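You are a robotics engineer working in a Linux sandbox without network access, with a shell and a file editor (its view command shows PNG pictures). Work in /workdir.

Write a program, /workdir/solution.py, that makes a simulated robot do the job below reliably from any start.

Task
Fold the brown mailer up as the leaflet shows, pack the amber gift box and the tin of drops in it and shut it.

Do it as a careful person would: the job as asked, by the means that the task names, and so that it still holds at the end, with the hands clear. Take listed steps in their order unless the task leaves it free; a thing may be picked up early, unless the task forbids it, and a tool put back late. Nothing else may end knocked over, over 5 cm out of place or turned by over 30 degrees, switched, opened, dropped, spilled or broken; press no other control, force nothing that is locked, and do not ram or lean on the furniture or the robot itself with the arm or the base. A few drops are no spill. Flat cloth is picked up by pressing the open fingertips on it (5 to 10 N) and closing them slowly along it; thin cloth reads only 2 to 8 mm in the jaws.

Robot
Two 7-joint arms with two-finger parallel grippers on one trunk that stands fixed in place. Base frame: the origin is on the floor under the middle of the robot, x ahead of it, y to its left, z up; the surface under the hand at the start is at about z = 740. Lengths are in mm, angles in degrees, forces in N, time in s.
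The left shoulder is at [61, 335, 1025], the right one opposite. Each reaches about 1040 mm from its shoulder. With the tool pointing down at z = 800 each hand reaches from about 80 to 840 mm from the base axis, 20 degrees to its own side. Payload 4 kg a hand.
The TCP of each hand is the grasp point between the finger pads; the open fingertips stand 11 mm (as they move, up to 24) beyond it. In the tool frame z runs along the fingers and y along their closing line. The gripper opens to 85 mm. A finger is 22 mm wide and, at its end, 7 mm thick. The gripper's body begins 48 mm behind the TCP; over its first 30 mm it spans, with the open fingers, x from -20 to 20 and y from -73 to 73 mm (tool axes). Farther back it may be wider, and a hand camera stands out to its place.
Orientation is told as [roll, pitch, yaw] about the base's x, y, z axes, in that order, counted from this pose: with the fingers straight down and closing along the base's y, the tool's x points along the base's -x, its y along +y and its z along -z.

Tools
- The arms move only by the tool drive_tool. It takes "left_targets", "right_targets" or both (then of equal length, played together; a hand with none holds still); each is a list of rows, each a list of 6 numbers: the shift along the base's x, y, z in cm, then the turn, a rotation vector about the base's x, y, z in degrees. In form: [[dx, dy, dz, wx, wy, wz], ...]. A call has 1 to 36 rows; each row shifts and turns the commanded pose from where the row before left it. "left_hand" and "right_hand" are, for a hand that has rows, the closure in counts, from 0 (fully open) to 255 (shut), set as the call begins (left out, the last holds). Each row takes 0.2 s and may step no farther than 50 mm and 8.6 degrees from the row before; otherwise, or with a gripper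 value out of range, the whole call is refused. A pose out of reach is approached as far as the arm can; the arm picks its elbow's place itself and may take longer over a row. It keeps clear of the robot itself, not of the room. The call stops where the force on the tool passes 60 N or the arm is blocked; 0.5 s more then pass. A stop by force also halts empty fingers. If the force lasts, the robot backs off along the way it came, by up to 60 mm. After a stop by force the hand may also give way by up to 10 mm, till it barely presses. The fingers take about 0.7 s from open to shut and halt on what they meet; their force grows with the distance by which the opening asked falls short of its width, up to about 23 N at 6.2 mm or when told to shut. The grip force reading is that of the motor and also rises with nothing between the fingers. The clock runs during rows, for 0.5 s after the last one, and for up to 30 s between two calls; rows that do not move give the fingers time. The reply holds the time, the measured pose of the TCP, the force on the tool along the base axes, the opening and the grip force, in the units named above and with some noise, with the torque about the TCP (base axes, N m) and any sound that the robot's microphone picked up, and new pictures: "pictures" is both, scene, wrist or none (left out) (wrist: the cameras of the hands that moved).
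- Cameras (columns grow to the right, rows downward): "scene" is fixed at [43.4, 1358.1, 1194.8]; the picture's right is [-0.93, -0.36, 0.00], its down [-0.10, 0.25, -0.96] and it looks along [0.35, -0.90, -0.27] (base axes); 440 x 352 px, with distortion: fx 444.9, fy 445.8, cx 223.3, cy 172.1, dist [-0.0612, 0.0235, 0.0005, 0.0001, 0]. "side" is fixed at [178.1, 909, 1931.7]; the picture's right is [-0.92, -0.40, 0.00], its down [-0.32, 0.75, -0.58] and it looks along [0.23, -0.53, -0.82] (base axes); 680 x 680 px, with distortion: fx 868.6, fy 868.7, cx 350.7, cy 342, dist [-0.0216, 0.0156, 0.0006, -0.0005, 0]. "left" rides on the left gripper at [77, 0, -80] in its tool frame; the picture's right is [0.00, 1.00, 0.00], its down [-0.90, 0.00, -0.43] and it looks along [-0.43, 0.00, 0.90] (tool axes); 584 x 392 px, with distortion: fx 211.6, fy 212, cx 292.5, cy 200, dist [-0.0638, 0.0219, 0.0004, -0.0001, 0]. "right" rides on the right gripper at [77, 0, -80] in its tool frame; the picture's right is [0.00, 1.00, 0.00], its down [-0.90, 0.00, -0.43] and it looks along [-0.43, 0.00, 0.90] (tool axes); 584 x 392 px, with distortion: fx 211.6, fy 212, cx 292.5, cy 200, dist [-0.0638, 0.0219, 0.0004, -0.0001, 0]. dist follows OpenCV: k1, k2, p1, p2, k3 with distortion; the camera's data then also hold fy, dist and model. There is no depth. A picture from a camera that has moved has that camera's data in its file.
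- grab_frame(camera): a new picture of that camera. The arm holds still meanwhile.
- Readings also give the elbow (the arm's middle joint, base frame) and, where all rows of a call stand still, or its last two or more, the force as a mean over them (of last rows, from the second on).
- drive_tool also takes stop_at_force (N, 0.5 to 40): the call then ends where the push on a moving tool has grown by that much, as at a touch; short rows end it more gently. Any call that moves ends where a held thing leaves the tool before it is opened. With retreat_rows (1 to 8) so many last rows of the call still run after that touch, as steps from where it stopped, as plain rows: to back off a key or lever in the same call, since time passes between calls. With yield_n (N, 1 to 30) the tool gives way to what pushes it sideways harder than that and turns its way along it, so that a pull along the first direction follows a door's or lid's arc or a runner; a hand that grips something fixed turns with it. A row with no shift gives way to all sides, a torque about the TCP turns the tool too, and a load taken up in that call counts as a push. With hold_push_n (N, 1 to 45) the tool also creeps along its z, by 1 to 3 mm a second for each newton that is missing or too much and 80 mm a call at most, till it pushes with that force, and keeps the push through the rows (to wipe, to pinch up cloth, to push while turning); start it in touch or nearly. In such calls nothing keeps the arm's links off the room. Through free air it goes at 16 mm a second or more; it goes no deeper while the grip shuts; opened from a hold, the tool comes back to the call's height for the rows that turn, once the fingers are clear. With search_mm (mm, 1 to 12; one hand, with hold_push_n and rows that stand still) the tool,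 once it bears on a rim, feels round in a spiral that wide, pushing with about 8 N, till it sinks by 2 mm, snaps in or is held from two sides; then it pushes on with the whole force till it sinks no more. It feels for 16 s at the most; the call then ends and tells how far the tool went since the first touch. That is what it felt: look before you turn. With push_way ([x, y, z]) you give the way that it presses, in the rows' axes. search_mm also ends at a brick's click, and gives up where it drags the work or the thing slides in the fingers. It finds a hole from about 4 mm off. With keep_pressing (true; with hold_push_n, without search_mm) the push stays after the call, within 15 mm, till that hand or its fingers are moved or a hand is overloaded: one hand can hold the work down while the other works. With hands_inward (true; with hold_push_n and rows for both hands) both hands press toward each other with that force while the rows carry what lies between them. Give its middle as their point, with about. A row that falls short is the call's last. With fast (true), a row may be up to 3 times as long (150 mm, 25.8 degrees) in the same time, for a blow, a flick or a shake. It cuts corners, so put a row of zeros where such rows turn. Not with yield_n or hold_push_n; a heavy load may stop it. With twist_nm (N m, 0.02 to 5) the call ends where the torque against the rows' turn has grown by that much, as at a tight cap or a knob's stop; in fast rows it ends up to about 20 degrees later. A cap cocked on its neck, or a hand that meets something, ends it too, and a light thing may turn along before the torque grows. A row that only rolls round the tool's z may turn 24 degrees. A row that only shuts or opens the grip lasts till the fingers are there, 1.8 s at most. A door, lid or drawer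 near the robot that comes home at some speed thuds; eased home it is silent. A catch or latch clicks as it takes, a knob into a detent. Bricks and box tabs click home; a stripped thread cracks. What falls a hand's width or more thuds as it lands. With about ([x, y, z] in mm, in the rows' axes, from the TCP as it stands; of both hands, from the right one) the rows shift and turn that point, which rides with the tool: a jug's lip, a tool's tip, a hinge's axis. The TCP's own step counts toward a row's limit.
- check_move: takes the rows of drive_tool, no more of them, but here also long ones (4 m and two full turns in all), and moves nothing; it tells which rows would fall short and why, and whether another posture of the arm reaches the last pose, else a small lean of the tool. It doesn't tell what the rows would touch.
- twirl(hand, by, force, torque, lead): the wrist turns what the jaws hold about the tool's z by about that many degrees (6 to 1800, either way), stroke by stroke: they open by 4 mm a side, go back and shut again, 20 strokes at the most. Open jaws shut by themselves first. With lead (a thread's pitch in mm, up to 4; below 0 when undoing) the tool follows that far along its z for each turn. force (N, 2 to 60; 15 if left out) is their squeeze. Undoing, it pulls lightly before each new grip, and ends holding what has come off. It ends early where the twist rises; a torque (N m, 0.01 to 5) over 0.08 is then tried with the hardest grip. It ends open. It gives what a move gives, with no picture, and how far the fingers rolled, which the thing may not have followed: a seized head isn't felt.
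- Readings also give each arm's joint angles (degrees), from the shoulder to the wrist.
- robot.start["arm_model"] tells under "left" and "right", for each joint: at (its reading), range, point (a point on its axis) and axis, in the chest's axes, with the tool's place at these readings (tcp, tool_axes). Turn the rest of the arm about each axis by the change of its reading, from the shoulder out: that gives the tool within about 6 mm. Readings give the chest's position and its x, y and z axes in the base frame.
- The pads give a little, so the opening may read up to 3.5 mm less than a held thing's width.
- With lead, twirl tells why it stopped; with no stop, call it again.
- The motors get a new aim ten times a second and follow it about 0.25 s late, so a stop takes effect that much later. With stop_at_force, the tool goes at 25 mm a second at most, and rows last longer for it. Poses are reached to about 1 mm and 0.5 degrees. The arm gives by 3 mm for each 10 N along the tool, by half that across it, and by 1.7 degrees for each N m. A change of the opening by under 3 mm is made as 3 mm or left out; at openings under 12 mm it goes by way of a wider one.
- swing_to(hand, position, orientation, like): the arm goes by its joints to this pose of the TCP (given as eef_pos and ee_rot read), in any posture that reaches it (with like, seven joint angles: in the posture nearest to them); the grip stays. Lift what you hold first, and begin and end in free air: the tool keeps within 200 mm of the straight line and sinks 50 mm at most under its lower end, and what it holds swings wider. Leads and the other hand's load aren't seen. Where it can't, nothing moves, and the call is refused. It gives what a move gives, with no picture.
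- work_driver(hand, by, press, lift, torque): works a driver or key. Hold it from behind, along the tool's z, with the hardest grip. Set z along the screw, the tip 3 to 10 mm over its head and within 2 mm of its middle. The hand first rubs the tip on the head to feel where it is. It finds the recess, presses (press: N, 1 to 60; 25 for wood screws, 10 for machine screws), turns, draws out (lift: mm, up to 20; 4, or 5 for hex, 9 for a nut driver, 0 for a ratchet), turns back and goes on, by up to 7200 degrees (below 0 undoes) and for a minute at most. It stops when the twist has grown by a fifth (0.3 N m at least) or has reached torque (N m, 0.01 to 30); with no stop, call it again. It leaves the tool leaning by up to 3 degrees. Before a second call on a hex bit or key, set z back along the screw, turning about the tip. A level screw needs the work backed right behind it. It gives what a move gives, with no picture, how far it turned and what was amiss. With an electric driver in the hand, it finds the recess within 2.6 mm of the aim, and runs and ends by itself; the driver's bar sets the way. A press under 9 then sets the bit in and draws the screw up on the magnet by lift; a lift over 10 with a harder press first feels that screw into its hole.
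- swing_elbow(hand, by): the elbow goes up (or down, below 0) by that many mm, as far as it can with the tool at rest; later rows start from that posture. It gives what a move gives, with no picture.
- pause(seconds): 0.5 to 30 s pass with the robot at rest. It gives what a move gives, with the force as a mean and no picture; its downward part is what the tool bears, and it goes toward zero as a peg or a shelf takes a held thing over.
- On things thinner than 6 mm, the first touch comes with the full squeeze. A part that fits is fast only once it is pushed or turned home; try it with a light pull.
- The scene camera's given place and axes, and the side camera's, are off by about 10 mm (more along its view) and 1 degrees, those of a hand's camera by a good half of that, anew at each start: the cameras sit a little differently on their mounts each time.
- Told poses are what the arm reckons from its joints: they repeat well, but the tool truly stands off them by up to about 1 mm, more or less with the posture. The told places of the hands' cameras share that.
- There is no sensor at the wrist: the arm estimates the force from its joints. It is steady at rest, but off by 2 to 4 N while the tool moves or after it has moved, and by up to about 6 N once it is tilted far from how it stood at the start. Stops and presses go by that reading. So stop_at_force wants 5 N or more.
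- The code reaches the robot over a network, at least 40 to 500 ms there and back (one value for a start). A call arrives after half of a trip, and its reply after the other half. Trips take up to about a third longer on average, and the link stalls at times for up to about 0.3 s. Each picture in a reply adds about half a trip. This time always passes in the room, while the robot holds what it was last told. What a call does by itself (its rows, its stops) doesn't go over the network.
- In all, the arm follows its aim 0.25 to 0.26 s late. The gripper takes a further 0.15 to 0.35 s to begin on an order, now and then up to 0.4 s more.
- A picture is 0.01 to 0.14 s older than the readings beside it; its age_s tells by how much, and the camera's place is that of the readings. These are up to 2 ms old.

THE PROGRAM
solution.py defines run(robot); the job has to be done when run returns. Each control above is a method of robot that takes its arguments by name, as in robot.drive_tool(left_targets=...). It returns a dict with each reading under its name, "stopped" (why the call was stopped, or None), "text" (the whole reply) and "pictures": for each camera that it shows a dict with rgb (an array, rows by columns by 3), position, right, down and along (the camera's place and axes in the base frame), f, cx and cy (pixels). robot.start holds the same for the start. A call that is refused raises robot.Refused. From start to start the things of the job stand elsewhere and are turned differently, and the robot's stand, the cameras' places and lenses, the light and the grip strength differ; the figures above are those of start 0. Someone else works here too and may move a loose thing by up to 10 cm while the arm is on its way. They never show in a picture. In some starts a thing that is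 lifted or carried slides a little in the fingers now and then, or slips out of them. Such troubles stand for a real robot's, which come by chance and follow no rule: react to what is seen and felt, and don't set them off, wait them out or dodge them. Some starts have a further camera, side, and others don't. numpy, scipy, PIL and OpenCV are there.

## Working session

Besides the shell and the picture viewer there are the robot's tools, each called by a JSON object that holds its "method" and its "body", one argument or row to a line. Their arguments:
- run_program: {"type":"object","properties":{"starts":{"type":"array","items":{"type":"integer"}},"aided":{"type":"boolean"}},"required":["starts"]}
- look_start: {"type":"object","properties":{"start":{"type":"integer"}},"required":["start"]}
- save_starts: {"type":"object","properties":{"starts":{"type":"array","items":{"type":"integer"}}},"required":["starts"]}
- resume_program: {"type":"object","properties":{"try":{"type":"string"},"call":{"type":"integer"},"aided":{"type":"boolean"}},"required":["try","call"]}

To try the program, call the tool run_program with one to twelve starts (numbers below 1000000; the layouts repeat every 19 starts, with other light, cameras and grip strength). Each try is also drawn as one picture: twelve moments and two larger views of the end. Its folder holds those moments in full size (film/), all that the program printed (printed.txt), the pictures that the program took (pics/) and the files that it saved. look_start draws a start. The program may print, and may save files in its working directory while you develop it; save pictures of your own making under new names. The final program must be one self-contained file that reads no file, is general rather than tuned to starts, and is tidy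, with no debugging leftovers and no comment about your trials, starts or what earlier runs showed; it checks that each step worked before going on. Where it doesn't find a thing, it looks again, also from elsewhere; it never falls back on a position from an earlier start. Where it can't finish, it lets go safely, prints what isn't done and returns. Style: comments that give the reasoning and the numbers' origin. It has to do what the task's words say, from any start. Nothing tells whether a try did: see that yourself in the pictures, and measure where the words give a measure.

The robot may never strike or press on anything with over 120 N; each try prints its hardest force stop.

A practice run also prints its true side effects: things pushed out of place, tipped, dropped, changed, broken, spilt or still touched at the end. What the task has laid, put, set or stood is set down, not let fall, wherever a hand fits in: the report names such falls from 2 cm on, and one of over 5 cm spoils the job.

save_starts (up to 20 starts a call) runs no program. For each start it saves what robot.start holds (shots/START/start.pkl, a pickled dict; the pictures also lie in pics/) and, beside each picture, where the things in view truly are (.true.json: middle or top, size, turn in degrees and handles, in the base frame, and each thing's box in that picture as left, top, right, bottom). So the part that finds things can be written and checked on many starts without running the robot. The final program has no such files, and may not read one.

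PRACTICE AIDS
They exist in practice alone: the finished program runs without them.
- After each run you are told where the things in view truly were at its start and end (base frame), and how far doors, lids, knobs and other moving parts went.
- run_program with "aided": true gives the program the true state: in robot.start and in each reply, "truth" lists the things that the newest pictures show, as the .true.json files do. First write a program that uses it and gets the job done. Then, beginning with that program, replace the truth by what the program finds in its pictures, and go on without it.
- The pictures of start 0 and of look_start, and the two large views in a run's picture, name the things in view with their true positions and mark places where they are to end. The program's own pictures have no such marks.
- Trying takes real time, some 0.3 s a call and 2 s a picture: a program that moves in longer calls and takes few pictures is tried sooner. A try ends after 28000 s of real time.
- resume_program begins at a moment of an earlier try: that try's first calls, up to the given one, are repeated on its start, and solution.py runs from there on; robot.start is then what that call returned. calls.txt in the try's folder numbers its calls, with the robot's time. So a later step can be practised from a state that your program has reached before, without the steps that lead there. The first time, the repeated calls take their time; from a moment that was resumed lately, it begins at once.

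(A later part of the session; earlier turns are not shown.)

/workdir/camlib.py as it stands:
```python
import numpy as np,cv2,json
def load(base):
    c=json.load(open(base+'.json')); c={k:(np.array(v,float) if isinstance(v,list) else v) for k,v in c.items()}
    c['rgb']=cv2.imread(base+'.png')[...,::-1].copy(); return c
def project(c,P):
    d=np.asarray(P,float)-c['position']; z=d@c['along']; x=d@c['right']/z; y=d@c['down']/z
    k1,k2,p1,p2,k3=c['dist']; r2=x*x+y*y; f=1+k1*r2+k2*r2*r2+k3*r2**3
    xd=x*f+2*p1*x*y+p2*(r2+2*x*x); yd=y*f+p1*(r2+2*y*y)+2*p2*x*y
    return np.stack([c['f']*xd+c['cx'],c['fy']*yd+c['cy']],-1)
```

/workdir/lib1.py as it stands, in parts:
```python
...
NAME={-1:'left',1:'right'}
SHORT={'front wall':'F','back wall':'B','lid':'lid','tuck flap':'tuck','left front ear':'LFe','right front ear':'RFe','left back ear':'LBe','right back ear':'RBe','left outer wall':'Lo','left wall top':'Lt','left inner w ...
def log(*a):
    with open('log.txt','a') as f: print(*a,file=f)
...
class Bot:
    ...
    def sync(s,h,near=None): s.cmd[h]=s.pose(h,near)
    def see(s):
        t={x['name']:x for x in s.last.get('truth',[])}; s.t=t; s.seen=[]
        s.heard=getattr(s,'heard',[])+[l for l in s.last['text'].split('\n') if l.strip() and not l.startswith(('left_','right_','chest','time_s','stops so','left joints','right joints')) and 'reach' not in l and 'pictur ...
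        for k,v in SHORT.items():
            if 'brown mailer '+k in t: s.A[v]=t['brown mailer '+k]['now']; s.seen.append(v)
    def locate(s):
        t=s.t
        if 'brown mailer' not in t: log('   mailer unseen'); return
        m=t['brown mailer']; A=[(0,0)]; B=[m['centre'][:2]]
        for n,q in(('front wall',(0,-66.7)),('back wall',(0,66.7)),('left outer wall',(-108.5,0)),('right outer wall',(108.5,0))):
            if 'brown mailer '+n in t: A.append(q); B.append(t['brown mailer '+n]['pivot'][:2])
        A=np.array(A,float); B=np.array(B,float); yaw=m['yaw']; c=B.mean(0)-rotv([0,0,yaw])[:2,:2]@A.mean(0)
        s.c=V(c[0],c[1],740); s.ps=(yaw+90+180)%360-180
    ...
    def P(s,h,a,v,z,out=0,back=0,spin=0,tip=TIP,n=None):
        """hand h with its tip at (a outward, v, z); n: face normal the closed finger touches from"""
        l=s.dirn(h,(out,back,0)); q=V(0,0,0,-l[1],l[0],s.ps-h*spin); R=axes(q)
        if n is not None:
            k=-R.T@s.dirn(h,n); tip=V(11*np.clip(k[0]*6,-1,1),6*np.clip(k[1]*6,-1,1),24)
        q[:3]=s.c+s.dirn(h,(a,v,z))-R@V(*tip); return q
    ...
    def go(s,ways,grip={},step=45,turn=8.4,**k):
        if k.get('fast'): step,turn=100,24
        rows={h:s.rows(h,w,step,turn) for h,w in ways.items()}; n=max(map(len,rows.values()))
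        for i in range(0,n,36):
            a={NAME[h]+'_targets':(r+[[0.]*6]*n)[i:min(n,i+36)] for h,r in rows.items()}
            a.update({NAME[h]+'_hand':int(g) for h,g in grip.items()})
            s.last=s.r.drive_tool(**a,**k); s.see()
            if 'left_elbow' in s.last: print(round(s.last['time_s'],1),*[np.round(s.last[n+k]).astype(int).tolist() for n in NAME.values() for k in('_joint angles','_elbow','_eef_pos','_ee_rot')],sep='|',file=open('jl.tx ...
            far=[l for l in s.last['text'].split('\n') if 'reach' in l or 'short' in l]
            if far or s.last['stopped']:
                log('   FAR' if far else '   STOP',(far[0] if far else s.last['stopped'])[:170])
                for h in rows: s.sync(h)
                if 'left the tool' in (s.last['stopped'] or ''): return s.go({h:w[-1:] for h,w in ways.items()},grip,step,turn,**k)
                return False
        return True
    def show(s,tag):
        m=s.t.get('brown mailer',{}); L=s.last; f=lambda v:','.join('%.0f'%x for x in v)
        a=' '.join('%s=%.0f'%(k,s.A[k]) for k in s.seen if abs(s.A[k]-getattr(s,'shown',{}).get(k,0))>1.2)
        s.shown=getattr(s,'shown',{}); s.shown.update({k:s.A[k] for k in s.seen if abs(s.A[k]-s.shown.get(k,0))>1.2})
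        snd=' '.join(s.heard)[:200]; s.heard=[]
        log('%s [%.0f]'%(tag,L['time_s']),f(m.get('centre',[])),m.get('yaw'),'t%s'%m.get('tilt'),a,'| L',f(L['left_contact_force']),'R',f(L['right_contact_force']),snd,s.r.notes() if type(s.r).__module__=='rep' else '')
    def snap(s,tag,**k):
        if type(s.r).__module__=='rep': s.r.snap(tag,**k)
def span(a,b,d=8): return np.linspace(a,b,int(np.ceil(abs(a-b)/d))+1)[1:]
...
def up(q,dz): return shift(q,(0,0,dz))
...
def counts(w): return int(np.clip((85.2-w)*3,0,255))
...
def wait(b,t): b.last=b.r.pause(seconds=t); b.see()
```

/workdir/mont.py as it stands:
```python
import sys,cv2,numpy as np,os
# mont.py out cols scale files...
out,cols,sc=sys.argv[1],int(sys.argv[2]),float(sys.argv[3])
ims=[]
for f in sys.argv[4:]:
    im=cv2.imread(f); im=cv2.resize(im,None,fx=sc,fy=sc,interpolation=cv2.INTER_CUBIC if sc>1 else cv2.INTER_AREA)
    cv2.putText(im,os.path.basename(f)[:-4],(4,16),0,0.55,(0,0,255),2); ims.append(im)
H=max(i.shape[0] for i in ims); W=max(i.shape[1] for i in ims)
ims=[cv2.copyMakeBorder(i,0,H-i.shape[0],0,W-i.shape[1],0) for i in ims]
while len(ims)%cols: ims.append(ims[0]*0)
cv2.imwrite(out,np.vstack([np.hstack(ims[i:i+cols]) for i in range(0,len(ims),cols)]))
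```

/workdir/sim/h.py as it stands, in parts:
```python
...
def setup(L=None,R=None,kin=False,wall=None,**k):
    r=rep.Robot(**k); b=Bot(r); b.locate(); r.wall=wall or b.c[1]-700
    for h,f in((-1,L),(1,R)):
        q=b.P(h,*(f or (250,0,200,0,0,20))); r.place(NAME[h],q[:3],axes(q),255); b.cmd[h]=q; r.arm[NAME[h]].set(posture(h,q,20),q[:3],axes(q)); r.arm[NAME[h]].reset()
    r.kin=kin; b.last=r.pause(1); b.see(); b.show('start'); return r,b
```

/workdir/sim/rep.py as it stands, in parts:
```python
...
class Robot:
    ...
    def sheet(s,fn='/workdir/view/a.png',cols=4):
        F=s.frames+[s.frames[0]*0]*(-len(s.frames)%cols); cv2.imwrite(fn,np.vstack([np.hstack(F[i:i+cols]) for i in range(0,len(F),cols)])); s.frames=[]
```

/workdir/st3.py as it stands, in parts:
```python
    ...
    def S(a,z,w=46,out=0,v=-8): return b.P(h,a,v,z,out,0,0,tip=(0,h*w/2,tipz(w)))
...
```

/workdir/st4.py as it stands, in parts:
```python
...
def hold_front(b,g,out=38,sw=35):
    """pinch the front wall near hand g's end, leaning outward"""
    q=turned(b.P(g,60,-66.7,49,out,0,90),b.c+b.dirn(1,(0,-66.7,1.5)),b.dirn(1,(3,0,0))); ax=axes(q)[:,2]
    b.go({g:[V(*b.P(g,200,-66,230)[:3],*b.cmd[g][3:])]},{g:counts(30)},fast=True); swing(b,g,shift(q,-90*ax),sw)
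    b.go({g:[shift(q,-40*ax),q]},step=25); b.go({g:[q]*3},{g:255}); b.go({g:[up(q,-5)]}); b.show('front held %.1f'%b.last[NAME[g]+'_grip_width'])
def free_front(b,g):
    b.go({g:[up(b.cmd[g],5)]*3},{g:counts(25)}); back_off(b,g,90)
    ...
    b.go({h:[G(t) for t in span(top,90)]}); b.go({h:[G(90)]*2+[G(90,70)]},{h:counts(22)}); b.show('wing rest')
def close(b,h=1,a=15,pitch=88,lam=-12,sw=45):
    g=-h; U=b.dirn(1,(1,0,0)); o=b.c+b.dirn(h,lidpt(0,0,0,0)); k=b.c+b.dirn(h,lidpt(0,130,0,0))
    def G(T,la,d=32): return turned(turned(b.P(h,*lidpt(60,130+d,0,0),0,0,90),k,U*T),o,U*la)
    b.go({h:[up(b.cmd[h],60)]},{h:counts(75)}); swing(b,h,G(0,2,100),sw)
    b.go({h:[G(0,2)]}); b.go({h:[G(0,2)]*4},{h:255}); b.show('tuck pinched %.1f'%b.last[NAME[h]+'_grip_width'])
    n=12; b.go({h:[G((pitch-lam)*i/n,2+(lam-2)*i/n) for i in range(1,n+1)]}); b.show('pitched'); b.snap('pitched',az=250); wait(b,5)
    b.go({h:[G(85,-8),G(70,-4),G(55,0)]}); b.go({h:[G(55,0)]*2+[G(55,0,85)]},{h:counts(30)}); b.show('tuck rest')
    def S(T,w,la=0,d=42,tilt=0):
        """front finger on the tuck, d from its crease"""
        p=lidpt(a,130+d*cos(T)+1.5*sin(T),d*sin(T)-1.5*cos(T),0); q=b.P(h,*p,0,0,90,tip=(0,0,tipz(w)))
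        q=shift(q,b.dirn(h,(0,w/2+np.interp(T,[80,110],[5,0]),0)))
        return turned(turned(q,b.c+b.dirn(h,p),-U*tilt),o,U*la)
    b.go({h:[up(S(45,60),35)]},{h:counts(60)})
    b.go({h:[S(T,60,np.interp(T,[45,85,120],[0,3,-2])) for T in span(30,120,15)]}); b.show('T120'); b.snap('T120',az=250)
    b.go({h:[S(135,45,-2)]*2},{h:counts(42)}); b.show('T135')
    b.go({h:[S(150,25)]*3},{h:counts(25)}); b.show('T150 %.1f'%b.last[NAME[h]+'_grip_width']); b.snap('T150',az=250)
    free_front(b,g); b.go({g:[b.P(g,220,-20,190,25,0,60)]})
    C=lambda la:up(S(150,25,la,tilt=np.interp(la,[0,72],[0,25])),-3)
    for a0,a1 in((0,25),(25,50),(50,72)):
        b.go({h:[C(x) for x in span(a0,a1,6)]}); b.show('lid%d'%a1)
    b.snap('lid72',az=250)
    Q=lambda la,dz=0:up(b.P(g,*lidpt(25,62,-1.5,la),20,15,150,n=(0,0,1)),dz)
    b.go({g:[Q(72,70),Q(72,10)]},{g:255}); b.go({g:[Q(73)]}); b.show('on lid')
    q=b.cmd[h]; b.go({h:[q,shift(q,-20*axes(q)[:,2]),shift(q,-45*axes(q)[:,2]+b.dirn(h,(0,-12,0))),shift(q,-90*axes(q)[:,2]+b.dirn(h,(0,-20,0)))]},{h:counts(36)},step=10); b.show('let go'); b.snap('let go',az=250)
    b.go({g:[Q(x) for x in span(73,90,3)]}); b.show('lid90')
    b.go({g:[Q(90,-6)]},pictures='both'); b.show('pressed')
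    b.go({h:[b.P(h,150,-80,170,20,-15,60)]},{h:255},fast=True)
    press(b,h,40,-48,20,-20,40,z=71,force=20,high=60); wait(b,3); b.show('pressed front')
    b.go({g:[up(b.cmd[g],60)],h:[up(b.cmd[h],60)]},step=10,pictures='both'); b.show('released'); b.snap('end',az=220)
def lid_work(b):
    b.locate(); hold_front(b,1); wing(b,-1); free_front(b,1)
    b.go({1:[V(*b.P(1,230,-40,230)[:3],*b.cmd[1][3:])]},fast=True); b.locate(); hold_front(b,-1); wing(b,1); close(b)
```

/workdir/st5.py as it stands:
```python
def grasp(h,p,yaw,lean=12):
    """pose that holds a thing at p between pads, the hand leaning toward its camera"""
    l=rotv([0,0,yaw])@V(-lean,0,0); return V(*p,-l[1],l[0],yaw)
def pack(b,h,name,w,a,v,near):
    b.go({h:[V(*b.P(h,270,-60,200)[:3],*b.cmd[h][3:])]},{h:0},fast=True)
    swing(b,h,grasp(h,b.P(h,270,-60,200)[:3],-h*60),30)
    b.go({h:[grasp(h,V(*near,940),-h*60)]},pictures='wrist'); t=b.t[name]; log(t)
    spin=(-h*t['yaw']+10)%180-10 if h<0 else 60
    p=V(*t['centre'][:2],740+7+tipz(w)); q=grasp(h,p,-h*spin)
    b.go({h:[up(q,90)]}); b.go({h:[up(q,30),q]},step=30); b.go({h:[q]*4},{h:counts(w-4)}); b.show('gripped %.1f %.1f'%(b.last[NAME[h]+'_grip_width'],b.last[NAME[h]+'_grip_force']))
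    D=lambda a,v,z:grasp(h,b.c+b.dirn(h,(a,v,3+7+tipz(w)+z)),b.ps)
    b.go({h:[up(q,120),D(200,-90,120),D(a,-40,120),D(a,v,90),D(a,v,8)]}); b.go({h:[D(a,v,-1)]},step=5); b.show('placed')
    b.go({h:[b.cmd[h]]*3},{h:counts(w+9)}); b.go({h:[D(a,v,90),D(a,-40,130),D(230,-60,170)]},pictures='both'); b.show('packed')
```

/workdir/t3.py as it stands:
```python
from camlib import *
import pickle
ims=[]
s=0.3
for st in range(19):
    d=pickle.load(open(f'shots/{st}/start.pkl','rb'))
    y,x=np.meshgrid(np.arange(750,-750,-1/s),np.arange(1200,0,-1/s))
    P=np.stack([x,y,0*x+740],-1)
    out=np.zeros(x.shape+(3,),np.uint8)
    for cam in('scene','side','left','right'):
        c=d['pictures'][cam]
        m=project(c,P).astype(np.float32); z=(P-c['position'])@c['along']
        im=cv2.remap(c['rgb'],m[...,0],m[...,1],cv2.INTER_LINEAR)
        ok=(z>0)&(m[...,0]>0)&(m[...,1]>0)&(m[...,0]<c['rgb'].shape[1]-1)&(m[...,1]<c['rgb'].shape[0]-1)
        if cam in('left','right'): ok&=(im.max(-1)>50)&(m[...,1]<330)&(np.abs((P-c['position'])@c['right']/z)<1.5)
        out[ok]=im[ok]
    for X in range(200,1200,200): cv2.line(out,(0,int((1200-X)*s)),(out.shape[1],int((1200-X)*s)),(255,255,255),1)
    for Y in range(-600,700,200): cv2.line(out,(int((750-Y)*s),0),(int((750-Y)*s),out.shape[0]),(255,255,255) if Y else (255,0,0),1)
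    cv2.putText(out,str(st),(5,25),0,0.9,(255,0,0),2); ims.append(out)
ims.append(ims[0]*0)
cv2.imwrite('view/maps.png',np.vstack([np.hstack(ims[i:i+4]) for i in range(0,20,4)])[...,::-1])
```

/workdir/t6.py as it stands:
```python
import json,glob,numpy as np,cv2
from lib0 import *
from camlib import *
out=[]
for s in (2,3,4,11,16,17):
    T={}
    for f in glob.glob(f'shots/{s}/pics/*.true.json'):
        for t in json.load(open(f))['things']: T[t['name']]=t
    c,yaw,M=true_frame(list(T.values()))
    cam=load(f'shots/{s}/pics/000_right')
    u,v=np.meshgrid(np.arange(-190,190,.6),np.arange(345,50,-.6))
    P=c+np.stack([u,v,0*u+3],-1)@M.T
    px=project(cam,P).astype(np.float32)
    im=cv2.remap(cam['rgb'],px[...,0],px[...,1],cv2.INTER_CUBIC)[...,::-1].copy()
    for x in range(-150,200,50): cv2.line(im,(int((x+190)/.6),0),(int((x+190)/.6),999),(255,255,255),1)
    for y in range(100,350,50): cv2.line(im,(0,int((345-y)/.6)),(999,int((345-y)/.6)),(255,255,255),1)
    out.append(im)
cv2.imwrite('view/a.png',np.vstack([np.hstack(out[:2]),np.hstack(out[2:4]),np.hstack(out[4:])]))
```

```bash
cd /workdir; ./lg | cut -c1-200 | grep -v '^I[0-9]' | head -70; tail -1 runs/028*/calls.txt
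```

```text
== /workdir/runs/028_start24
pinched 2.9 [210] 516,1,742 -90.0 t0 F=82 B=76 LFe=88 RFe=88 RBe=87 | L 2,-0,2 R 0,-1,-1  
under [213] 520,2,762 -90.0 t18 LBe=86 | L 0,-1,1 R 0,-3,0  
down [214] 518,0,742 -90.0 t0 Lo=8 Lt=5 Li=4 | L 2,-3,-1 R 3,-3,16  
O88 [217] 518,0,742 -90.0 t0 Lo=83 Lt=8 Li=7 | L 3,0,2 R 3,-3,16  
upright [218] 516,0,742 -90.0 t0 F=88 LFe=89 | L 0,-0,1 R -2,-5,14  
O rest [220] 516,0,742 -90.0 t0 lid=6 LFe=88 Lt=1 Li=1 | L 2,-1,0 R -2,-5,14  
B push [224] 517,0,742 -90.0 t0 B=88 | L 2,-1,-1 R -2,-5,13  
B rest [226] 517,0,742 -90.0 t0  | L 3,-2,0 R -2,-5,13  
O88 [236] 517,0,742 -90.0 t0 LFe=89 LBe=89 Lo=85 Lt=5 Li=4 | L 2,-1,0 R -1,-4,13  
deep [248] 517,1,742 -90.0 t0 Li=59 | L -1,-4,1 R -1,-4,13  
squeezed 9.1 [252] 517,3,741 -90.0 t0 Lt=71 Li=109 | L -1,1,5 R 0,-1,11  
open [256] 517,3,742 -90.0 t0 Lt=79 Li=100 | L 2,-2,-0 R 0,-1,11  
top [260] 517,3,741 -90.0 t0 Lt=91 Li=88 | L -4,1,21 R 1,-1,11 heard: click, click heard 
free [263] 517,3,741 -90.0 t0  | L 2,-1,1 R -2,-1,-0  
pinched 2.9 [282] 517,3,744 -90.0 t2  | L 2,-2,2 R -1,-1,2  
under [284] 521,3,764 -90.0 t16  | L 2,-1,1 R -1,-2,2  
down [285] 519,3,745 -89.0 t3 Ro=9 Rt=5 Ri=4 | L 1,1,16 R -2,-2,1  
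O88 [288] 519,3,745 -89.0 t3 RBe=89 Ro=84 Rt=7 Ri=7 | L 1,1,16 R 2,-4,1  
upright [289] 518,2,742 -90.0 t0  | L 4,-1,11 R 2,-4,1  
O rest [291] 518,2,742 -90.0 t0 Rt=1 Ri=1 | L 4,-0,10 R -0,0,1  
O88 [301] 518,2,742 -90.0 t0 Ro=86 Rt=5 Ri=4 | L 4,-1,11 R 0,-3,1  
   STOP stopped in row 3 (right hand): the held thing left the tool; the commanded pose is now the measured one
deep [314] 518,2,741 -90.0 t0 Ri=56 | L 2,-1,2 R 0,-4,6 stopped in row 3 (right hand): the held thing left the tool; the commanded pose is now the measured one 
squeezed 9.1 [317] 518,2,742 -90.0 t0 Rt=71 Ri=109 | L 2,-2,2 R 0,-4,5  
open [320] 518,2,742 -90.0 t0 Rt=80 Ri=99 | L 1,-0,1 R 1,-0,-0  
top [324] 518,2,741 -90.0 t0 Rt=93 Ri=87 | L 2,-0,0 R -5,-4,23 heard: click, click heard 
free [327] 518,2,741 -90.0 t0  | L 1,-2,2 R 0,-1,1  
{'name': 'amber gift box', 'centre': [692.0, 254.0, 751.0], 'size': [75.0, 50.0, 22.0], 'yaw': -132.0, 'tilt': 0, 'foot_top_z': [740.0, 762.0]}
gripped 49.7 7.9 [338] 518,2,741 -90.0 t0 B=89 | L 3,-1,1 R 0,-2,1  
placed [344] 518,2,741 -90.0 t0  | L 2,-1,1 R 0,-2,0  
packed [349] 518,2,741 -90.0 t0  | L 3,-1,0 R 0,-2,0  
{'name': 'tin of drops', 'centre': [608.0, -255.0, 750.0], 'size': [54.0, 54.0, 20.0], 'yaw': -81.0, 'tilt': 0, 'foot_top_z': [740.0, 760.0]}
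gripped 54.1 17.5 [363] 517,3,741 -90.0 t0  | L 2,-1,0 R 0,-0,3  
placed [369] 517,3,741 -90.0 t0  | L 1,-3,-1 R 1,-1,4  
packed [374] 517,2,741 -90.0 t0  | L 1,-4,-1 R -0,-0,-1  
168 373.9 s drive_tool
```

```bash
cd /workdir; python3 - <<'E'
s=open('lib1.py').read()
s=s.replace("""                return False
        return True""","""                if getattr(s,'strict',0) and s.last['stopped']: raise Exception('stop')
                return False
        return True""")
open('lib1.py','w').write(s)
E
./mk st3.py st4.py st5.py <<'E'
def run(robot):
    import traceback
    b=Bot(robot); b.A={k:0 for k in SHORT.values()}; b.see(); b.locate(); b.strict=1; b.sync(-1,0); b.sync(1,0)
    try:
        lid_work(b); wait(b,5); b.show('end')
    except Exception: log(traceback.format_exc()[-600:])
E
```

```text
(no output)
```

{"method": "resume_program", "body": {
  "try": "028_start24",
  "call": 168,
  "aided": true
}}

```text
start 24: the program ran to its end; ended at 543 s after 63 calls; force stops 0; side effects: none; picture: runs/029_start24/film.png
truly, at the start (base frame, mm): brown mailer middle [431.0, -50.0, 741.0], turned -89.0 degrees; amber gift box middle [655.0, 203.0, 751.0], turned -127.0 degrees; brown mailer inside top [435.0, -50.0, 743.0], turned -89.0 degrees; tin of drops middle [607.0, -254.0, 750.0], turned -81.0 degrees; brown mailer right wall top middle [434.0, -229.0, 741.0], turned to 0.0 degrees (shut 90.0, open 0.0); brown mailer right inner wall middle [435.0, -266.0, 741.0], turned to 0.0 degrees (shut 90.0, open 0.0); brown mailer right back ear middle [533.0, -183.0, 741.0], turned to 0.0 degrees (shut 90.0, open 0.0); brown mailer right outer wall middle [434.0, -192.0, 741.0], turned to 0.0 degrees (shut 90.0, open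 0.0); brown mailer right lid wing middle [634.0, -168.0, 741.0], turned to 0.0 degrees (shut 90.0, open 0.0); brown mailer right front ear middle [334.0, -186.0, 741.0], turned to -0.0 degrees (shut 90.0, open 0.0); brown mailer back wall middle [531.0, -48.0, 741.0], turned to -0.0 degrees (shut 90.0, open 0.0); brown mailer lid middle [630.0, -46.0, 741.0], turned to -0.0 degrees (shut 90.0, open 0.0); brown mailer front wall middle [331.0, -52.0, 741.0], turned to 0.0 degrees (shut 90.0, open 0.0); brown mailer tuck flap middle [726.0, -44.0, 741.0], turned to -0.0 degrees (shut 90.0, open 0.0); brown mailer left back ear middle [527.0, 87.0, 741.0], turned to 0.0 degrees (shut 90.0, open 0.0); brown mailer left outer wall middle [428.0, 93.0, 741.0], turned to 0.0 degrees (shut 90.0, open 0.0)
truly, at the end (base frame, mm): brown mailer middle [521.0, 2.0, 741.0], turned -89.0 degrees; amber gift box middle [534.0, 38.0, 754.0], turned -179.0 degrees; brown mailer inside top [525.0, 2.0, 743.0], turned -89.0 degrees; tin of drops middle [517.0, -223.0, 750.0], turned -38.0 degrees; brown mailer lid middle [522.0, 2.0, 816.0], turned to 83.5 degrees (shut 90.0, open 0.0); brown mailer tuck flap middle [457.0, 1.0, 792.0], turned to 95.5 degrees (shut 90.0, open 0.0); brown mailer right wall top middle [522.0, -103.0, 809.0], turned to 92.7 degrees (shut 90.0, open 0.0); brown mailer left wall top middle [519.0, 107.0, 809.0], turned to 91.1 degrees (shut 90.0, open 0.0); brown mailer front wall middle [454.0, 1.0, 775.0], turned to 89.4 degrees (shut 90.0, open 0.0); brown mailer right lid wing middle [519.0, -95.0, 791.0], turned to 89.0 degrees (shut 90.0, open 0.0); brown mailer left lid wing middle [516.0, 100.0, 791.0], turned to 89.0 degrees (shut 90.0, open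 0.0); brown mailer right front ear middle [486.0, -103.0, 775.0], turned to 89.6 degrees (shut 90.0, open 0.0); brown mailer right inner wall middle [522.0, -99.0, 776.0], turned to 86.7 degrees (shut 90.0, open 0.0); brown mailer left inner wall middle [519.0, 104.0, 776.0], turned to 88.3 degrees (shut 90.0, open 0.0); brown mailer back wall middle [587.0, 3.0, 776.0], turned to 90.9 degrees (shut 90.0, open 0.0); brown mailer right outer wall middle [522.0, -106.0, 776.0], turned to 89.6 degrees (shut 90.0, open 0.0)
truly, parts that move: brown mailer right wall top turns from 90 (shut) to 0 (open) degrees: 0 at the start, -0.1 to 99.8 on the way, 92.7 at the end; brown mailer right inner wall turns from 90 (shut) to 0 (open) degrees: 0 at the start, 0 to 108.8 on the way, 86.7 at the end; brown mailer right back ear turns from 90 (shut) to 0 (open) degrees: 0 at the start, 0 to 90 on the way, 89.6 at the end; brown mailer right outer wall turns from 90 (shut) to 0 (open) degrees: 0 at the start, 0 to 90.4 on the way, 89.6 at the end; brown mailer right lid wing turns from 90 (shut) to 0 (open) degrees: 0 at the start, -0.5 to 144.9 on the way, 89 at the end; brown mailer right front ear turns from 90 (shut) to 0 (open) degrees: -0 at the start, -0 to 90 on the way, 89.6 at the end; brown mailer back wall turns from 90 (shut) to 0 (open) degrees: -0 at the start, -0 to 91.1 on the way, 90.9 at the end; brown mailer lid turns from 90 (shut) to 0 (open) degrees: -0 at the start, -10 to 91.3 on the way, 83.5 at the end
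```

```bash
cd /workdir; ./lg | cut -c1-220 | head -70
```

```text
== /workdir/runs/029_start24
front held 3.1 [383] 516,4,743 -90.0 t1 F=89 B=89 lid=6 LFe=90 RFe=90 RBe=90 Lt=91 Ro=90 Rt=93 Ri=87 | L 2,-4,0 R -0,-4,13  
wing pinched 2.9 [393] 516,4,742 -90.0 t0 lid=0 Lo=90 Li=88 | L -0,-2,1 R -0,-3,13  
w90 [399] 517,4,742 -90.0 t1 Lw=90 | L 2,1,0 R 0,-2,11  
w140 [402] 518,4,742 -90.0 t0 Lw=140 | L 0,0,-0 R 1,-2,11  
w156 [404] 514,4,742 -88.0 t0 lid=-9 tuck=-10 Lw=145 | L 2,7,-1 R -1,-7,12  
wing held [412] 514,4,742 -88.0 t0  | L 2,6,-2 R -1,-7,12  
wing rest [418] 518,3,742 -90.0 t1 lid=-1 tuck=-1 Lw=86 | L 1,-3,-1 R 0,-3,11  
front held 3.1 [434] 516,3,743 -90.0 t1  | L -1,0,13 R 1,-1,-0  
wing pinched 2.9 [441] 516,3,743 -90.0 t1  | L -0,0,13 R -2,0,2  
w90 [447] 517,3,743 -90.0 t1 Rw=90 | L 1,-2,10 R 2,-0,1  
w140 [450] 517,2,743 -90.0 t1 Rw=139 | L 2,-2,10 R -2,-0,2  
w156 [452] 514,2,742 -92.0 t0 lid=-10 tuck=-8 Rw=145 | L 2,2,13 R -0,-7,1  
wing held [460] 514,2,742 -92.0 t1  | L 2,4,13 R 1,-6,0  
wing rest [467] 518,3,743 -90.0 t1 lid=-1 tuck=-1 Rw=86 | L 3,-2,10 R -1,0,2  
tuck pinched 2.9 [482] 518,3,743 -90.0 t1 lid=1 tuck=-0 | L 3,-2,9 R 0,0,1  
pitched [485] 519,2,741 -90.0 t0 F=87 B=87 lid=-6 tuck=96 | L 6,-4,9 R -1,-0,6  
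tuck rest [495] 518,2,743 -90.0 t1 B=89 lid=2 tuck=54 | L 5,-3,9 R 0,1,2  
T120 [499] 518,2,741 -90.0 t0 lid=5 tuck=118 | L 6,-3,8 R -2,2,8  
T135 [501] 518,2,741 -90.0 t0 lid=0 tuck=135 | L 6,-3,9 R -1,-0,6  
T150 26.8 [502] 518,2,742 -90.0 t0 tuck=145 | L 6,-3,9 R 2,1,2  
lid25 [508] 519,2,741 -90.0 t0 F=89 B=91 lid=23 tuck=147 | L 2,-0,0 R 3,0,5  
lid50 [510] 518,1,741 -90.0 t0 lid=49 Lw=88 Rw=88 | L 2,-1,2 R 1,-1,5  
lid72 [511] 519,1,742 -90.0 t0 lid=73 | L 1,-1,2 R -0,-3,4  
on lid [516] 520,2,741 -90.0 t0  | L 1,-1,3 R -1,-3,3  
let go [519] 521,2,741 -89.0 t0 tuck=101 | L 2,-3,1 R 1,-0,0  
lid90 [521] 521,2,741 -89.0 t0 lid=87 tuck=93 | L 2,-1,5 R 1,-0,0  
pressed [522] 521,2,741 -89.0 t0 lid=91 tuck=90 | L 2,-1,8 R 1,-0,0  
pressed front [534] 521,2,741 -89.0 t0  | L 3,-1,8 R -4,-5,20  
released [536] 521,2,741 -89.0 t0 lid=84 tuck=96 | L 2,-2,-1 R -1,-0,0  
end [542] 521,2,741 -89.0 t0  | L 2,-2,-1 R -1,-0,0  
```

```bash
cd /workdir; ls runs/029_start24/film runs/029_start24/pics | tr '\n' ' '; python3 mont.py /tmp/m.png 3 1.0 $(ls runs/029_start24/film/*.png | tail -1) $(ls runs/029_start24/pics/*.png | tail -3); grep -n -i -B1 -A14 'def crease\|plastic\|creep' sim/rep.py | cut -c1-230 | head -50; cat sim/t3.py sim/h.py | cut -c1-250
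```

```text
runs/029_start24/film: 00_245s.png 01_260s.png 02_298s.png 03_315s.png 04_351s.png 05_372s.png 06_417s.png 07_439s.png 08_491s.png 09_519s.png 10_536s.png 11_543s.png  runs/029_start24/pics: 207_right.json 207_right.png 207_scene.json 207_scene.png 269_left.json 269_left.png 269_scene.json 269_scene.png 275_left.json 275_left.png 275_right.json 275_right.png 275_scene.json 275_scene.png 109-        mujoco.mj_forward(m,d); s.run(.3); s.start=s.reply(None); s.start['arm_model']=s.am
110:    def crease(s):
111-        th=np.degrees(s.d.qpos[s.qa]); top=np.maximum(s.top,th); s.cr*=np.exp(-(top-s.top)/40); s.top=top
112-        s.cr+=(1-s.cr)*.004/3*((th>top-10)&(top>12)); back=top-(s.slope+.105*s.cr)*(top-11)+9*np.minimum(1,(top-11)/60)
113-        s.rest=np.clip(s.rest,th-back,th+back); M=(.25+.17*np.exp(-(s.top-11)/20))*s.L; k=M/np.radians(back); r=s.rest.copy()
114-        for h in s.latch:
115-            i=[s.names.index(h+n) for n in(' outer wall',' wall top',' inner wall')]
116-            if not s.latch[h] and abs(th[i[0]]-90)<6 and abs(th[i].sum()-270)<3 and abs(th[i[1]]-90)<25: s.latch[h]=1; s.sound='click'
117-            if s.latch[h]: r[i]=90; k[i]=4
118-        s.m.jnt_stiffness[s.jid]=k; s.m.qpos_spring[s.qa]=np.radians(r)
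119-    def tool(s,h):
120-        if s.kin: return s.cmd[h]
121-        b=s.bid[h]; return s.d.xpos[b]*1e3,s.d.xmat[b].reshape(3,3).copy()
122-    def tick(s):
123-        for i,h in enumerate(('left','right')):
124-            p,R=s.tool(h); P,Q=s.aim[h]; e=P-p; a=R[:,2]; ax=a*(a@e); F=ax/.45+(e-ax)/.7; E=Q@R.T
from h import *
exec(open('/workdir/st3.py').read()); exec(open('/workdir/st4.py').read())
A={"B":(88,151),"F":(88,144),"lid":(6,40),**{k:(90,171) for k in("LFe","RFe","LBe","RBe")},**{k:(90,100) for k in("Lo","Lt","Li","Ro","Rt","Ri")}}
r,b=setup((35,-5,80,15,0,0),(240,-40,130,15,0,0),pose=(516,0,-90),angles=A,kin='k' in sys.argv)
lid_work(b); r.sheet()
import sys,os; sys.path.insert(0,'/workdir'); sys.path.insert(0,'/workdir/sim')
import rep, lib1
from lib1 import *
lib1.log=log=print
def setup(L=None,R=None,kin=False,wall=None,**k):
    r=rep.Robot(**k); b=Bot(r); b.locate(); r.wall=wall or b.c[1]-700
    for h,f in((-1,L),(1,R)):
        q=b.P(h,*(f or (250,0,200,0,0,20))); r.place(NAME[h],q[:3],axes(q),255); b.cmd[h]=q; r.arm[NAME[h]].set(posture(h,q,20),q[:3],axes(q)); r.arm[NAME[h]].reset()
    r.kin=kin; b.last=r.pause(1); b.see(); b.show('start'); return r,b
```

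View /tmp/m.png

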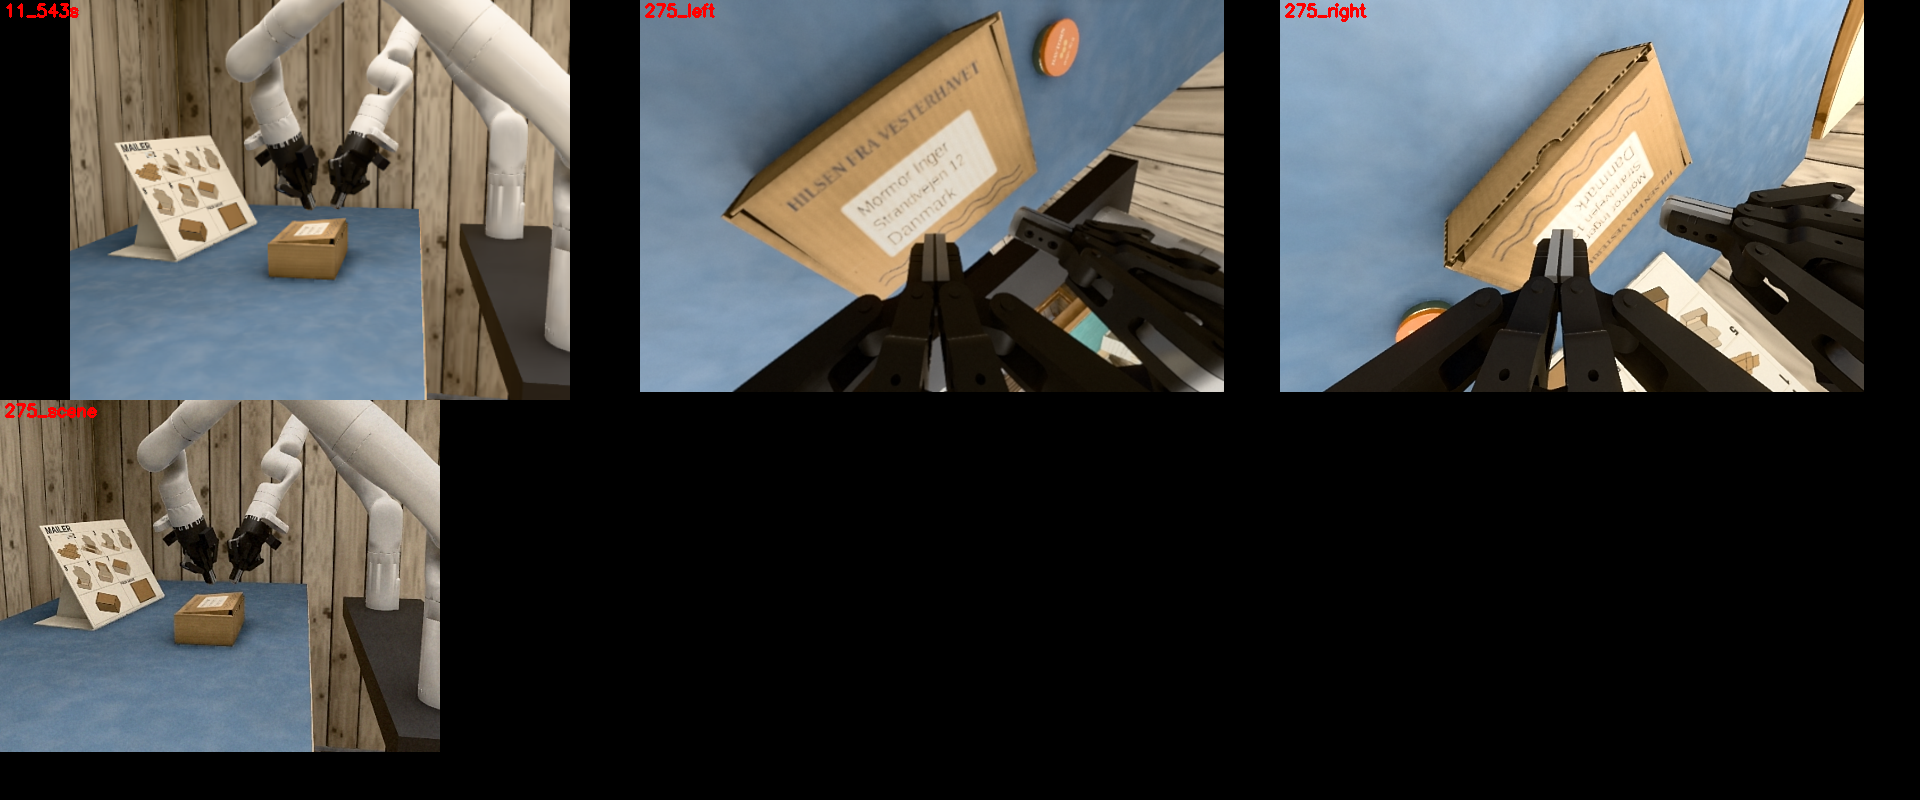

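```bash
cd /workdir; python3 - <<'E'
s=open('st4.py').read()
s=s.replace("def close(b,h=1,a=15,pitch=88,lam=-12,sw=45):","def close(b,h=1,a=15,pitch=88,lam=-12,sw=45,TG=120,W=42,LA=70,keep=24):")
i=s.index("    b.go({h:[S(T,60,np.interp"); j=s.index("    b.snap('lid72'")
s=s[:i]+'''    b.go({h:[S(T,60,np.interp(T,[45,85,120],[0,3,-2])) for T in span(30,105,15)]}); b.show('T105')
    b.go({h:[S(TG,W)]*3},{h:counts(W)}); b.show('V %.1f'%b.last[NAME[h]+'_grip_width']); b.snap('V',az=250)
    C=lambda la:up(S(TG,W,la,tilt=np.interp(la,[0,LA],[0,28])),-np.interp(la,[0,keep],[0,3]))
    b.go({h:[C(x) for x in span(0,keep,6)]}); b.show('lid%d'%keep)
    free_front(b,g); b.go({g:[b.P(g,220,-20,190,25,0,60)]}); b.show('free')
    for a0,a1 in((keep,50),(50,LA)):
        b.go({h:[C(x) for x in span(a0,a1,6)]}); b.show('lid%d'%a1)
'''+s[j:]
s=s.replace("b.go({g:[Q(72,70),Q(72,10)]},{g:255}); b.go({g:[Q(73)]})","b.go({g:[Q(LA,70),Q(LA,10)]},{g:255}); b.go({g:[Q(LA+1)]})").replace("{h:counts(36)},step=10)","{h:counts(W+10)},step=10)").replace("span(73,90,3)","span(LA+1,90,3)")
open('st4.py','w').write(s)
open('sim/t6.py','w').write('''from h import *
exec(open('/workdir/st3.py').read()); exec(open('/workdir/st4.py').read())
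A={"B":(88,151),"F":(88,144),"lid":(0,40),"Lw":(86,145),"Rw":(86,145),**{k:(90,171) for k in("LFe","RFe","LBe","RBe")},**{k:(90,100) for k in("Lo","Lt","Li","Ro","Rt","Ri")}}
r,b=setup((240,-40,130,15,0,0),(240,-40,130,15,0,0),pose=(516,0,-90),angles=A)
hold_front(b,-1); close(b,**eval('dict(%s)'%sys.argv[1])); r.sheet()
''')
E
cd sim; (time python3 t6.py "TG=120,W=42") 2>&1 | cut -c1-190 | tail -22 & python3 t6.py "TG=128,W=37" > /tmp/o2 2>&1; wait; cut -c1-150 /tmp/o2 | tail -13
```

```text
start [1] 516,0,741 -89.8 t0 F=87 B=88 lid=5 LFe=90 RFe=90 LBe=90 RBe=90 Lo=90 Lt=90 Li=90 Ro=90 Rt=90 Ri=90 Lw=73 Rw=73 | L -0,-0,-0 R -0,0,-0  sound: click LFe~Lo:0 RFe~Ro:0 LBe~Lo:0 RBe~R
front held 2.8 [7] 516,0,741 -90.0 t0  | L -0,2,9 R -0,-0,0  RFe~Ro:0 LBe~Lo:1 RBe~Ro:0 LFe~Lo:0
tuck pinched 2.8 [12] 516,-0,741 -90.0 t0 lid=6 tuck=-1 | L -1,1,9 R 0,-0,-0  LFe~Lo:0 LBe~Lo:1 RBe~Ro:0 RFe~Ro:0 R:padp~tuck:25 R:padm~tuck:26 !! r j7=170 sw20..45
pitched [15] 518,-0,741 -89.6 t0 B=83 lid=0 tuck=95 | L 2,0,9 R -2,1,2  LFe~Lo:0 RFe~Ro:0 R:padp~tuck:42 R:padm~tuck:37 LBe~Lo:0 RBe~Ro:0 LBe~Lt:2 RBe~Rt:2 !! NEAR 13mm L:cam/R:cam x1
tuck rest [23] 517,-1,741 -90.2 t0 B=85 lid=9 tuck=50 | L 2,0,8 R -0,-0,0  R:padp~tuck:35 R:padm~tuck:28 LBe~Lt:2 RBe~Rt:2 RFe~Ro:0 RBe~Ro:0 LFe~Lo:0 LBe~Lo:0 !! NEAR 14mm L:cam/R:cam x1
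T105 [26] 518,0,741 -89.6 t0 lid=17 tuck=88 | L 2,1,8 R -2,3,9  LFe~Lo:0 RFe~Ro:0 R:padm~tuck:10 LBe~Lo:0 RBe~Ro:0 Lt~Lw:2 Rt~Rw:2
V 42.9 [27] 518,1,741 -89.6 t0 tuck=112 | L 1,2,8 R -2,2,8  RFe~Ro:0 R:padm~tuck:11 Lt~Lw:9 Rt~Rw:10 LFe~Lo:0 LBe~Lo:0 RBe~Ro:0
lid24 [29] 516,0,741 -90.1 t0 B=89 lid=19 tuck=118 Lt=92 Li=89 Rt=92 Ri=89 Lw=45 Rw=45 | L -0,3,9 R 8,-1,16  LFe~Lo:1 RFe~Ro:4 R:padm~tuck:9 Lt~Lw:73 Rt~Rw:74 LBe~Lo:3 LFe~Li:5 RFe~Ri:20 RBe
free [32] 515,0,741 -90.1 t0 tuck=120 Rw=42 | L 0,0,-0 R 6,-0,14  LFe~Lo:2 LFe~Li:9 RFe~Ro:1 RFe~Ri:8 R:padp~lid:15 R:padm~tuck:5 Lt~Lw:61 Rt~Rw:62 LBe~Lo:6 LBe~Li:15 RBe~Ro:5 RBe~Ri:12
lid50 [34] 500,1,747 -90.0 t5 B=91 lid=24 tuck=134 Lt=93 Li=87 Lw=35 Rw=34 | L 0,0,0 R 10,0,31  LFe~Lo:4 LFe~Li:30 RFe~Ro:4 RFe~Ri:29 R:padp~lid:18 R:padm~tuck:5 Lt~Lw:165 Rt~Rw:156 LBe~Lo:9
lid70 [35] 492,5,741 -89.5 t0 lid=59 tuck=140 Lt=92 Li=89 Lw=-15 Rw=-15 | L -0,0,-0 R -1,4,10  LFe~Lo:6 LFe~Li:42 RFe~Ro:5 RFe~Ri:36 B~Lt:33 B~Rt:33 R:knucklep~lid:35 R:padp~lid:28 R:padm~tu
on lid [39] 491,6,741 -89.1 t0 F=86 lid=62 tuck=142 Lw=-18 Rw=-18 | L -0,0,5 R -1,4,5  LFe~Lo:2 LFe~Li:9 RFe~Ro:2 RFe~Ri:7 B~Lt:7 B~Rt:8 R:padp~lid:14 R:padm~tuck:6 Lt~Lw:36 Rt~Rw:36 LBe~Lo:
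let go [42] 436,3,764 -90.0 t20 lid=22 tuck=124 Lw=24 Rw=22 | L 0,0,0 R 1,-0,3  LFe~Lo:3 LFe~Li:9 RFe~Ro:3 RFe~Ri:2 B~Lt:3 B~Rt:3 L:padm~lid:14 R:padm~tuck:7 Lt~Lw:34 Rt~Rw:30 LBe~Lo:6 LBe~L
lid90 [44] 436,3,764 -90.0 t20  | L 0,0,-0 R 1,-0,3  LFe~Lo:2 LFe~Li:1 RFe~Ro:3 RFe~Ri:1 R:padp~lid:7 R:padm~tuck:4 Lt~Lw:27 Rt~Rw:25 LBe~Lo:4 LBe~Li:1 RBe~Ro:5 RBe~Ri:1
pressed [45] 436,3,764 -90.0 t20  | L 0,0,-0 R 1,-0,3  LFe~Lo:2 LFe~Li:1 RFe~Ro:1 RFe~Ri:0 R:padp~lid:7 R:padm~tuck:4 Lt~Lw:26 Rt~Rw:26 LBe~Lo:3 LBe~Li:1 RBe~Ro:4 RBe~Ri:1
LFe~Lo:4 RFe~Ro:4 R:knucklep~lid:35 R:padp~lid:55 R:padm~tuck:25 Lt~Lw:123 Rt~Rw:124 LBe~Lo:7 LBe~Li:35 RBe~Ro:8 RBe~Ri:38 RFe~Ri:20 LFe~Li:20 R:palm~lid:29 R:padm~lid:44 R:palm~tuck:21 R:kn
force over 60 N

real	0m24.012s
user	0m23.756s
sys	0m0.100s
tuck rest [23] 517,-1,741 -90.2 t0 B=85 lid=9 tuck=50 | L 2,0,8 R -0,-0,0  R:padp~tuck:35 R:padm~tuck:28 LBe~Lt:2 RBe~Rt:2 RFe~Ro:0 RBe~Ro:0 LFe~Lo:0 
T105 [26] 518,0,741 -89.6 t0 lid=17 tuck=88 | L 2,1,8 R -2,3,9  LFe~Lo:0 RFe~Ro:0 R:padm~tuck:10 LBe~Lo:0 RBe~Ro:0 Lt~Lw:2 Rt~Rw:2
V 37.8 [27] 518,1,741 -89.7 t0 B=83 tuck=122 | L 1,2,8 R -2,2,6  R:padm~tuck:12 Lt~Lw:2 Rt~Rw:2 LBe~Lo:0 RBe~Ro:0 RFe~Ro:0 LFe~Lo:0 LBe~Lt:1 RBe~Rt:1
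lid24 [29] 516,0,741 -90.1 t0 B=89 lid=20 tuck=125 Lt=92 Li=89 Rt=92 Ri=89 Lw=43 Rw=43 | L 0,3,9 R 9,-0,18  LFe~Lo:3 RFe~Ro:3 R:padm~tuck:7 LBe~Lt:1 R
free [32] 515,0,741 -90.1 t0 Rw=40 | L 0,0,-0 R 6,-0,16  LFe~Lo:2 LFe~Li:10 RFe~Ro:2 RFe~Ri:11 R:padp~lid:15 R:padm~tuck:5 Lt~Lw:64 Rt~Rw:69 LBe~Lo:3 
lid50 [34] 496,1,756 -90.0 t13 B=91 lid=21 tuck=147 Lw=33 Rw=29 | L 0,0,0 R 6,-0,17  LFe~Lo:3 LFe~Li:14 RFe~Ro:3 RFe~Ri:13 R:padp~lid:22 R:padm~tuck:1
lid70 [35] 471,2,741 -89.9 t0 F=86 lid=47 Lw=-7 Rw=-7 | L -0,-0,-0 R 3,1,9  LFe~Lo:4 LFe~Li:29 RFe~Ro:3 RFe~Ri:22 B~Lt:32 B~Rt:32 R:knucklep~lid:17 R:
on lid [39] 469,5,741 -89.7 t0  | L 0,0,1 R 0,4,9  LFe~Lo:1 LFe~Li:6 RFe~Ro:2 RFe~Ri:4 B~Lt:7 B~Rt:7 R:knucklep~lid:5 R:padp~lid:10 R:padm~tuck:4 Lt~L
let go [42] 442,2,781 -90.0 t36 B=89 lid=14 tuck=139 Lt=90 Rt=90 Lw=52 Rw=52 | L 0,0,0 R -0,-0,-1  LFe~Lo:2 LFe~Li:1 RFe~Ro:2 RFe~Ri:2 B~Lt:1 B~Rt:1 L
lid90 [44] 442,2,781 -90.0 t36  | L 0,0,-0 R -0,0,-0  LFe~Lo:1 RFe~Ro:0 R:knucklep~lid:5 R:padp~lid:2 R:padm~tuck:6 Lt~Lw:1 Rt~Rw:1 LBe~Lo:1 RBe~Ro:1
pressed [45] 442,2,781 -90.0 t36  | L 0,0,-0 R -0,0,-0  LFe~Lo:1 RFe~Ro:0 R:knucklep~lid:3 R:padp~lid:2 R:padm~tuck:5 Lt~Lw:1 Rt~Rw:1 LBe~Lo:1 RBe~Ro:
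pressed front [55] 409,-81,785 -42.6 t41 F=83 B=83 lid=77 tuck=179 Lw=0 Rw=1 | L 0,0,-0 R 5,3,20  LFe~Lo:4 RFe~Ro:4 R:knucklep~lid:6 R:padm~tuck:22 Lt
released [57] 434,-62,756 -40.6 t9 lid=26 Lw=35 Rw=35 | L -0,-0,0 R 0,0,-0  LFe~Lo:1 LFe~Lt:6 RFe~Rt:6 R:palm~lid:25 R:padp~lid:25 R:palm~tuck:8 R:pad
```

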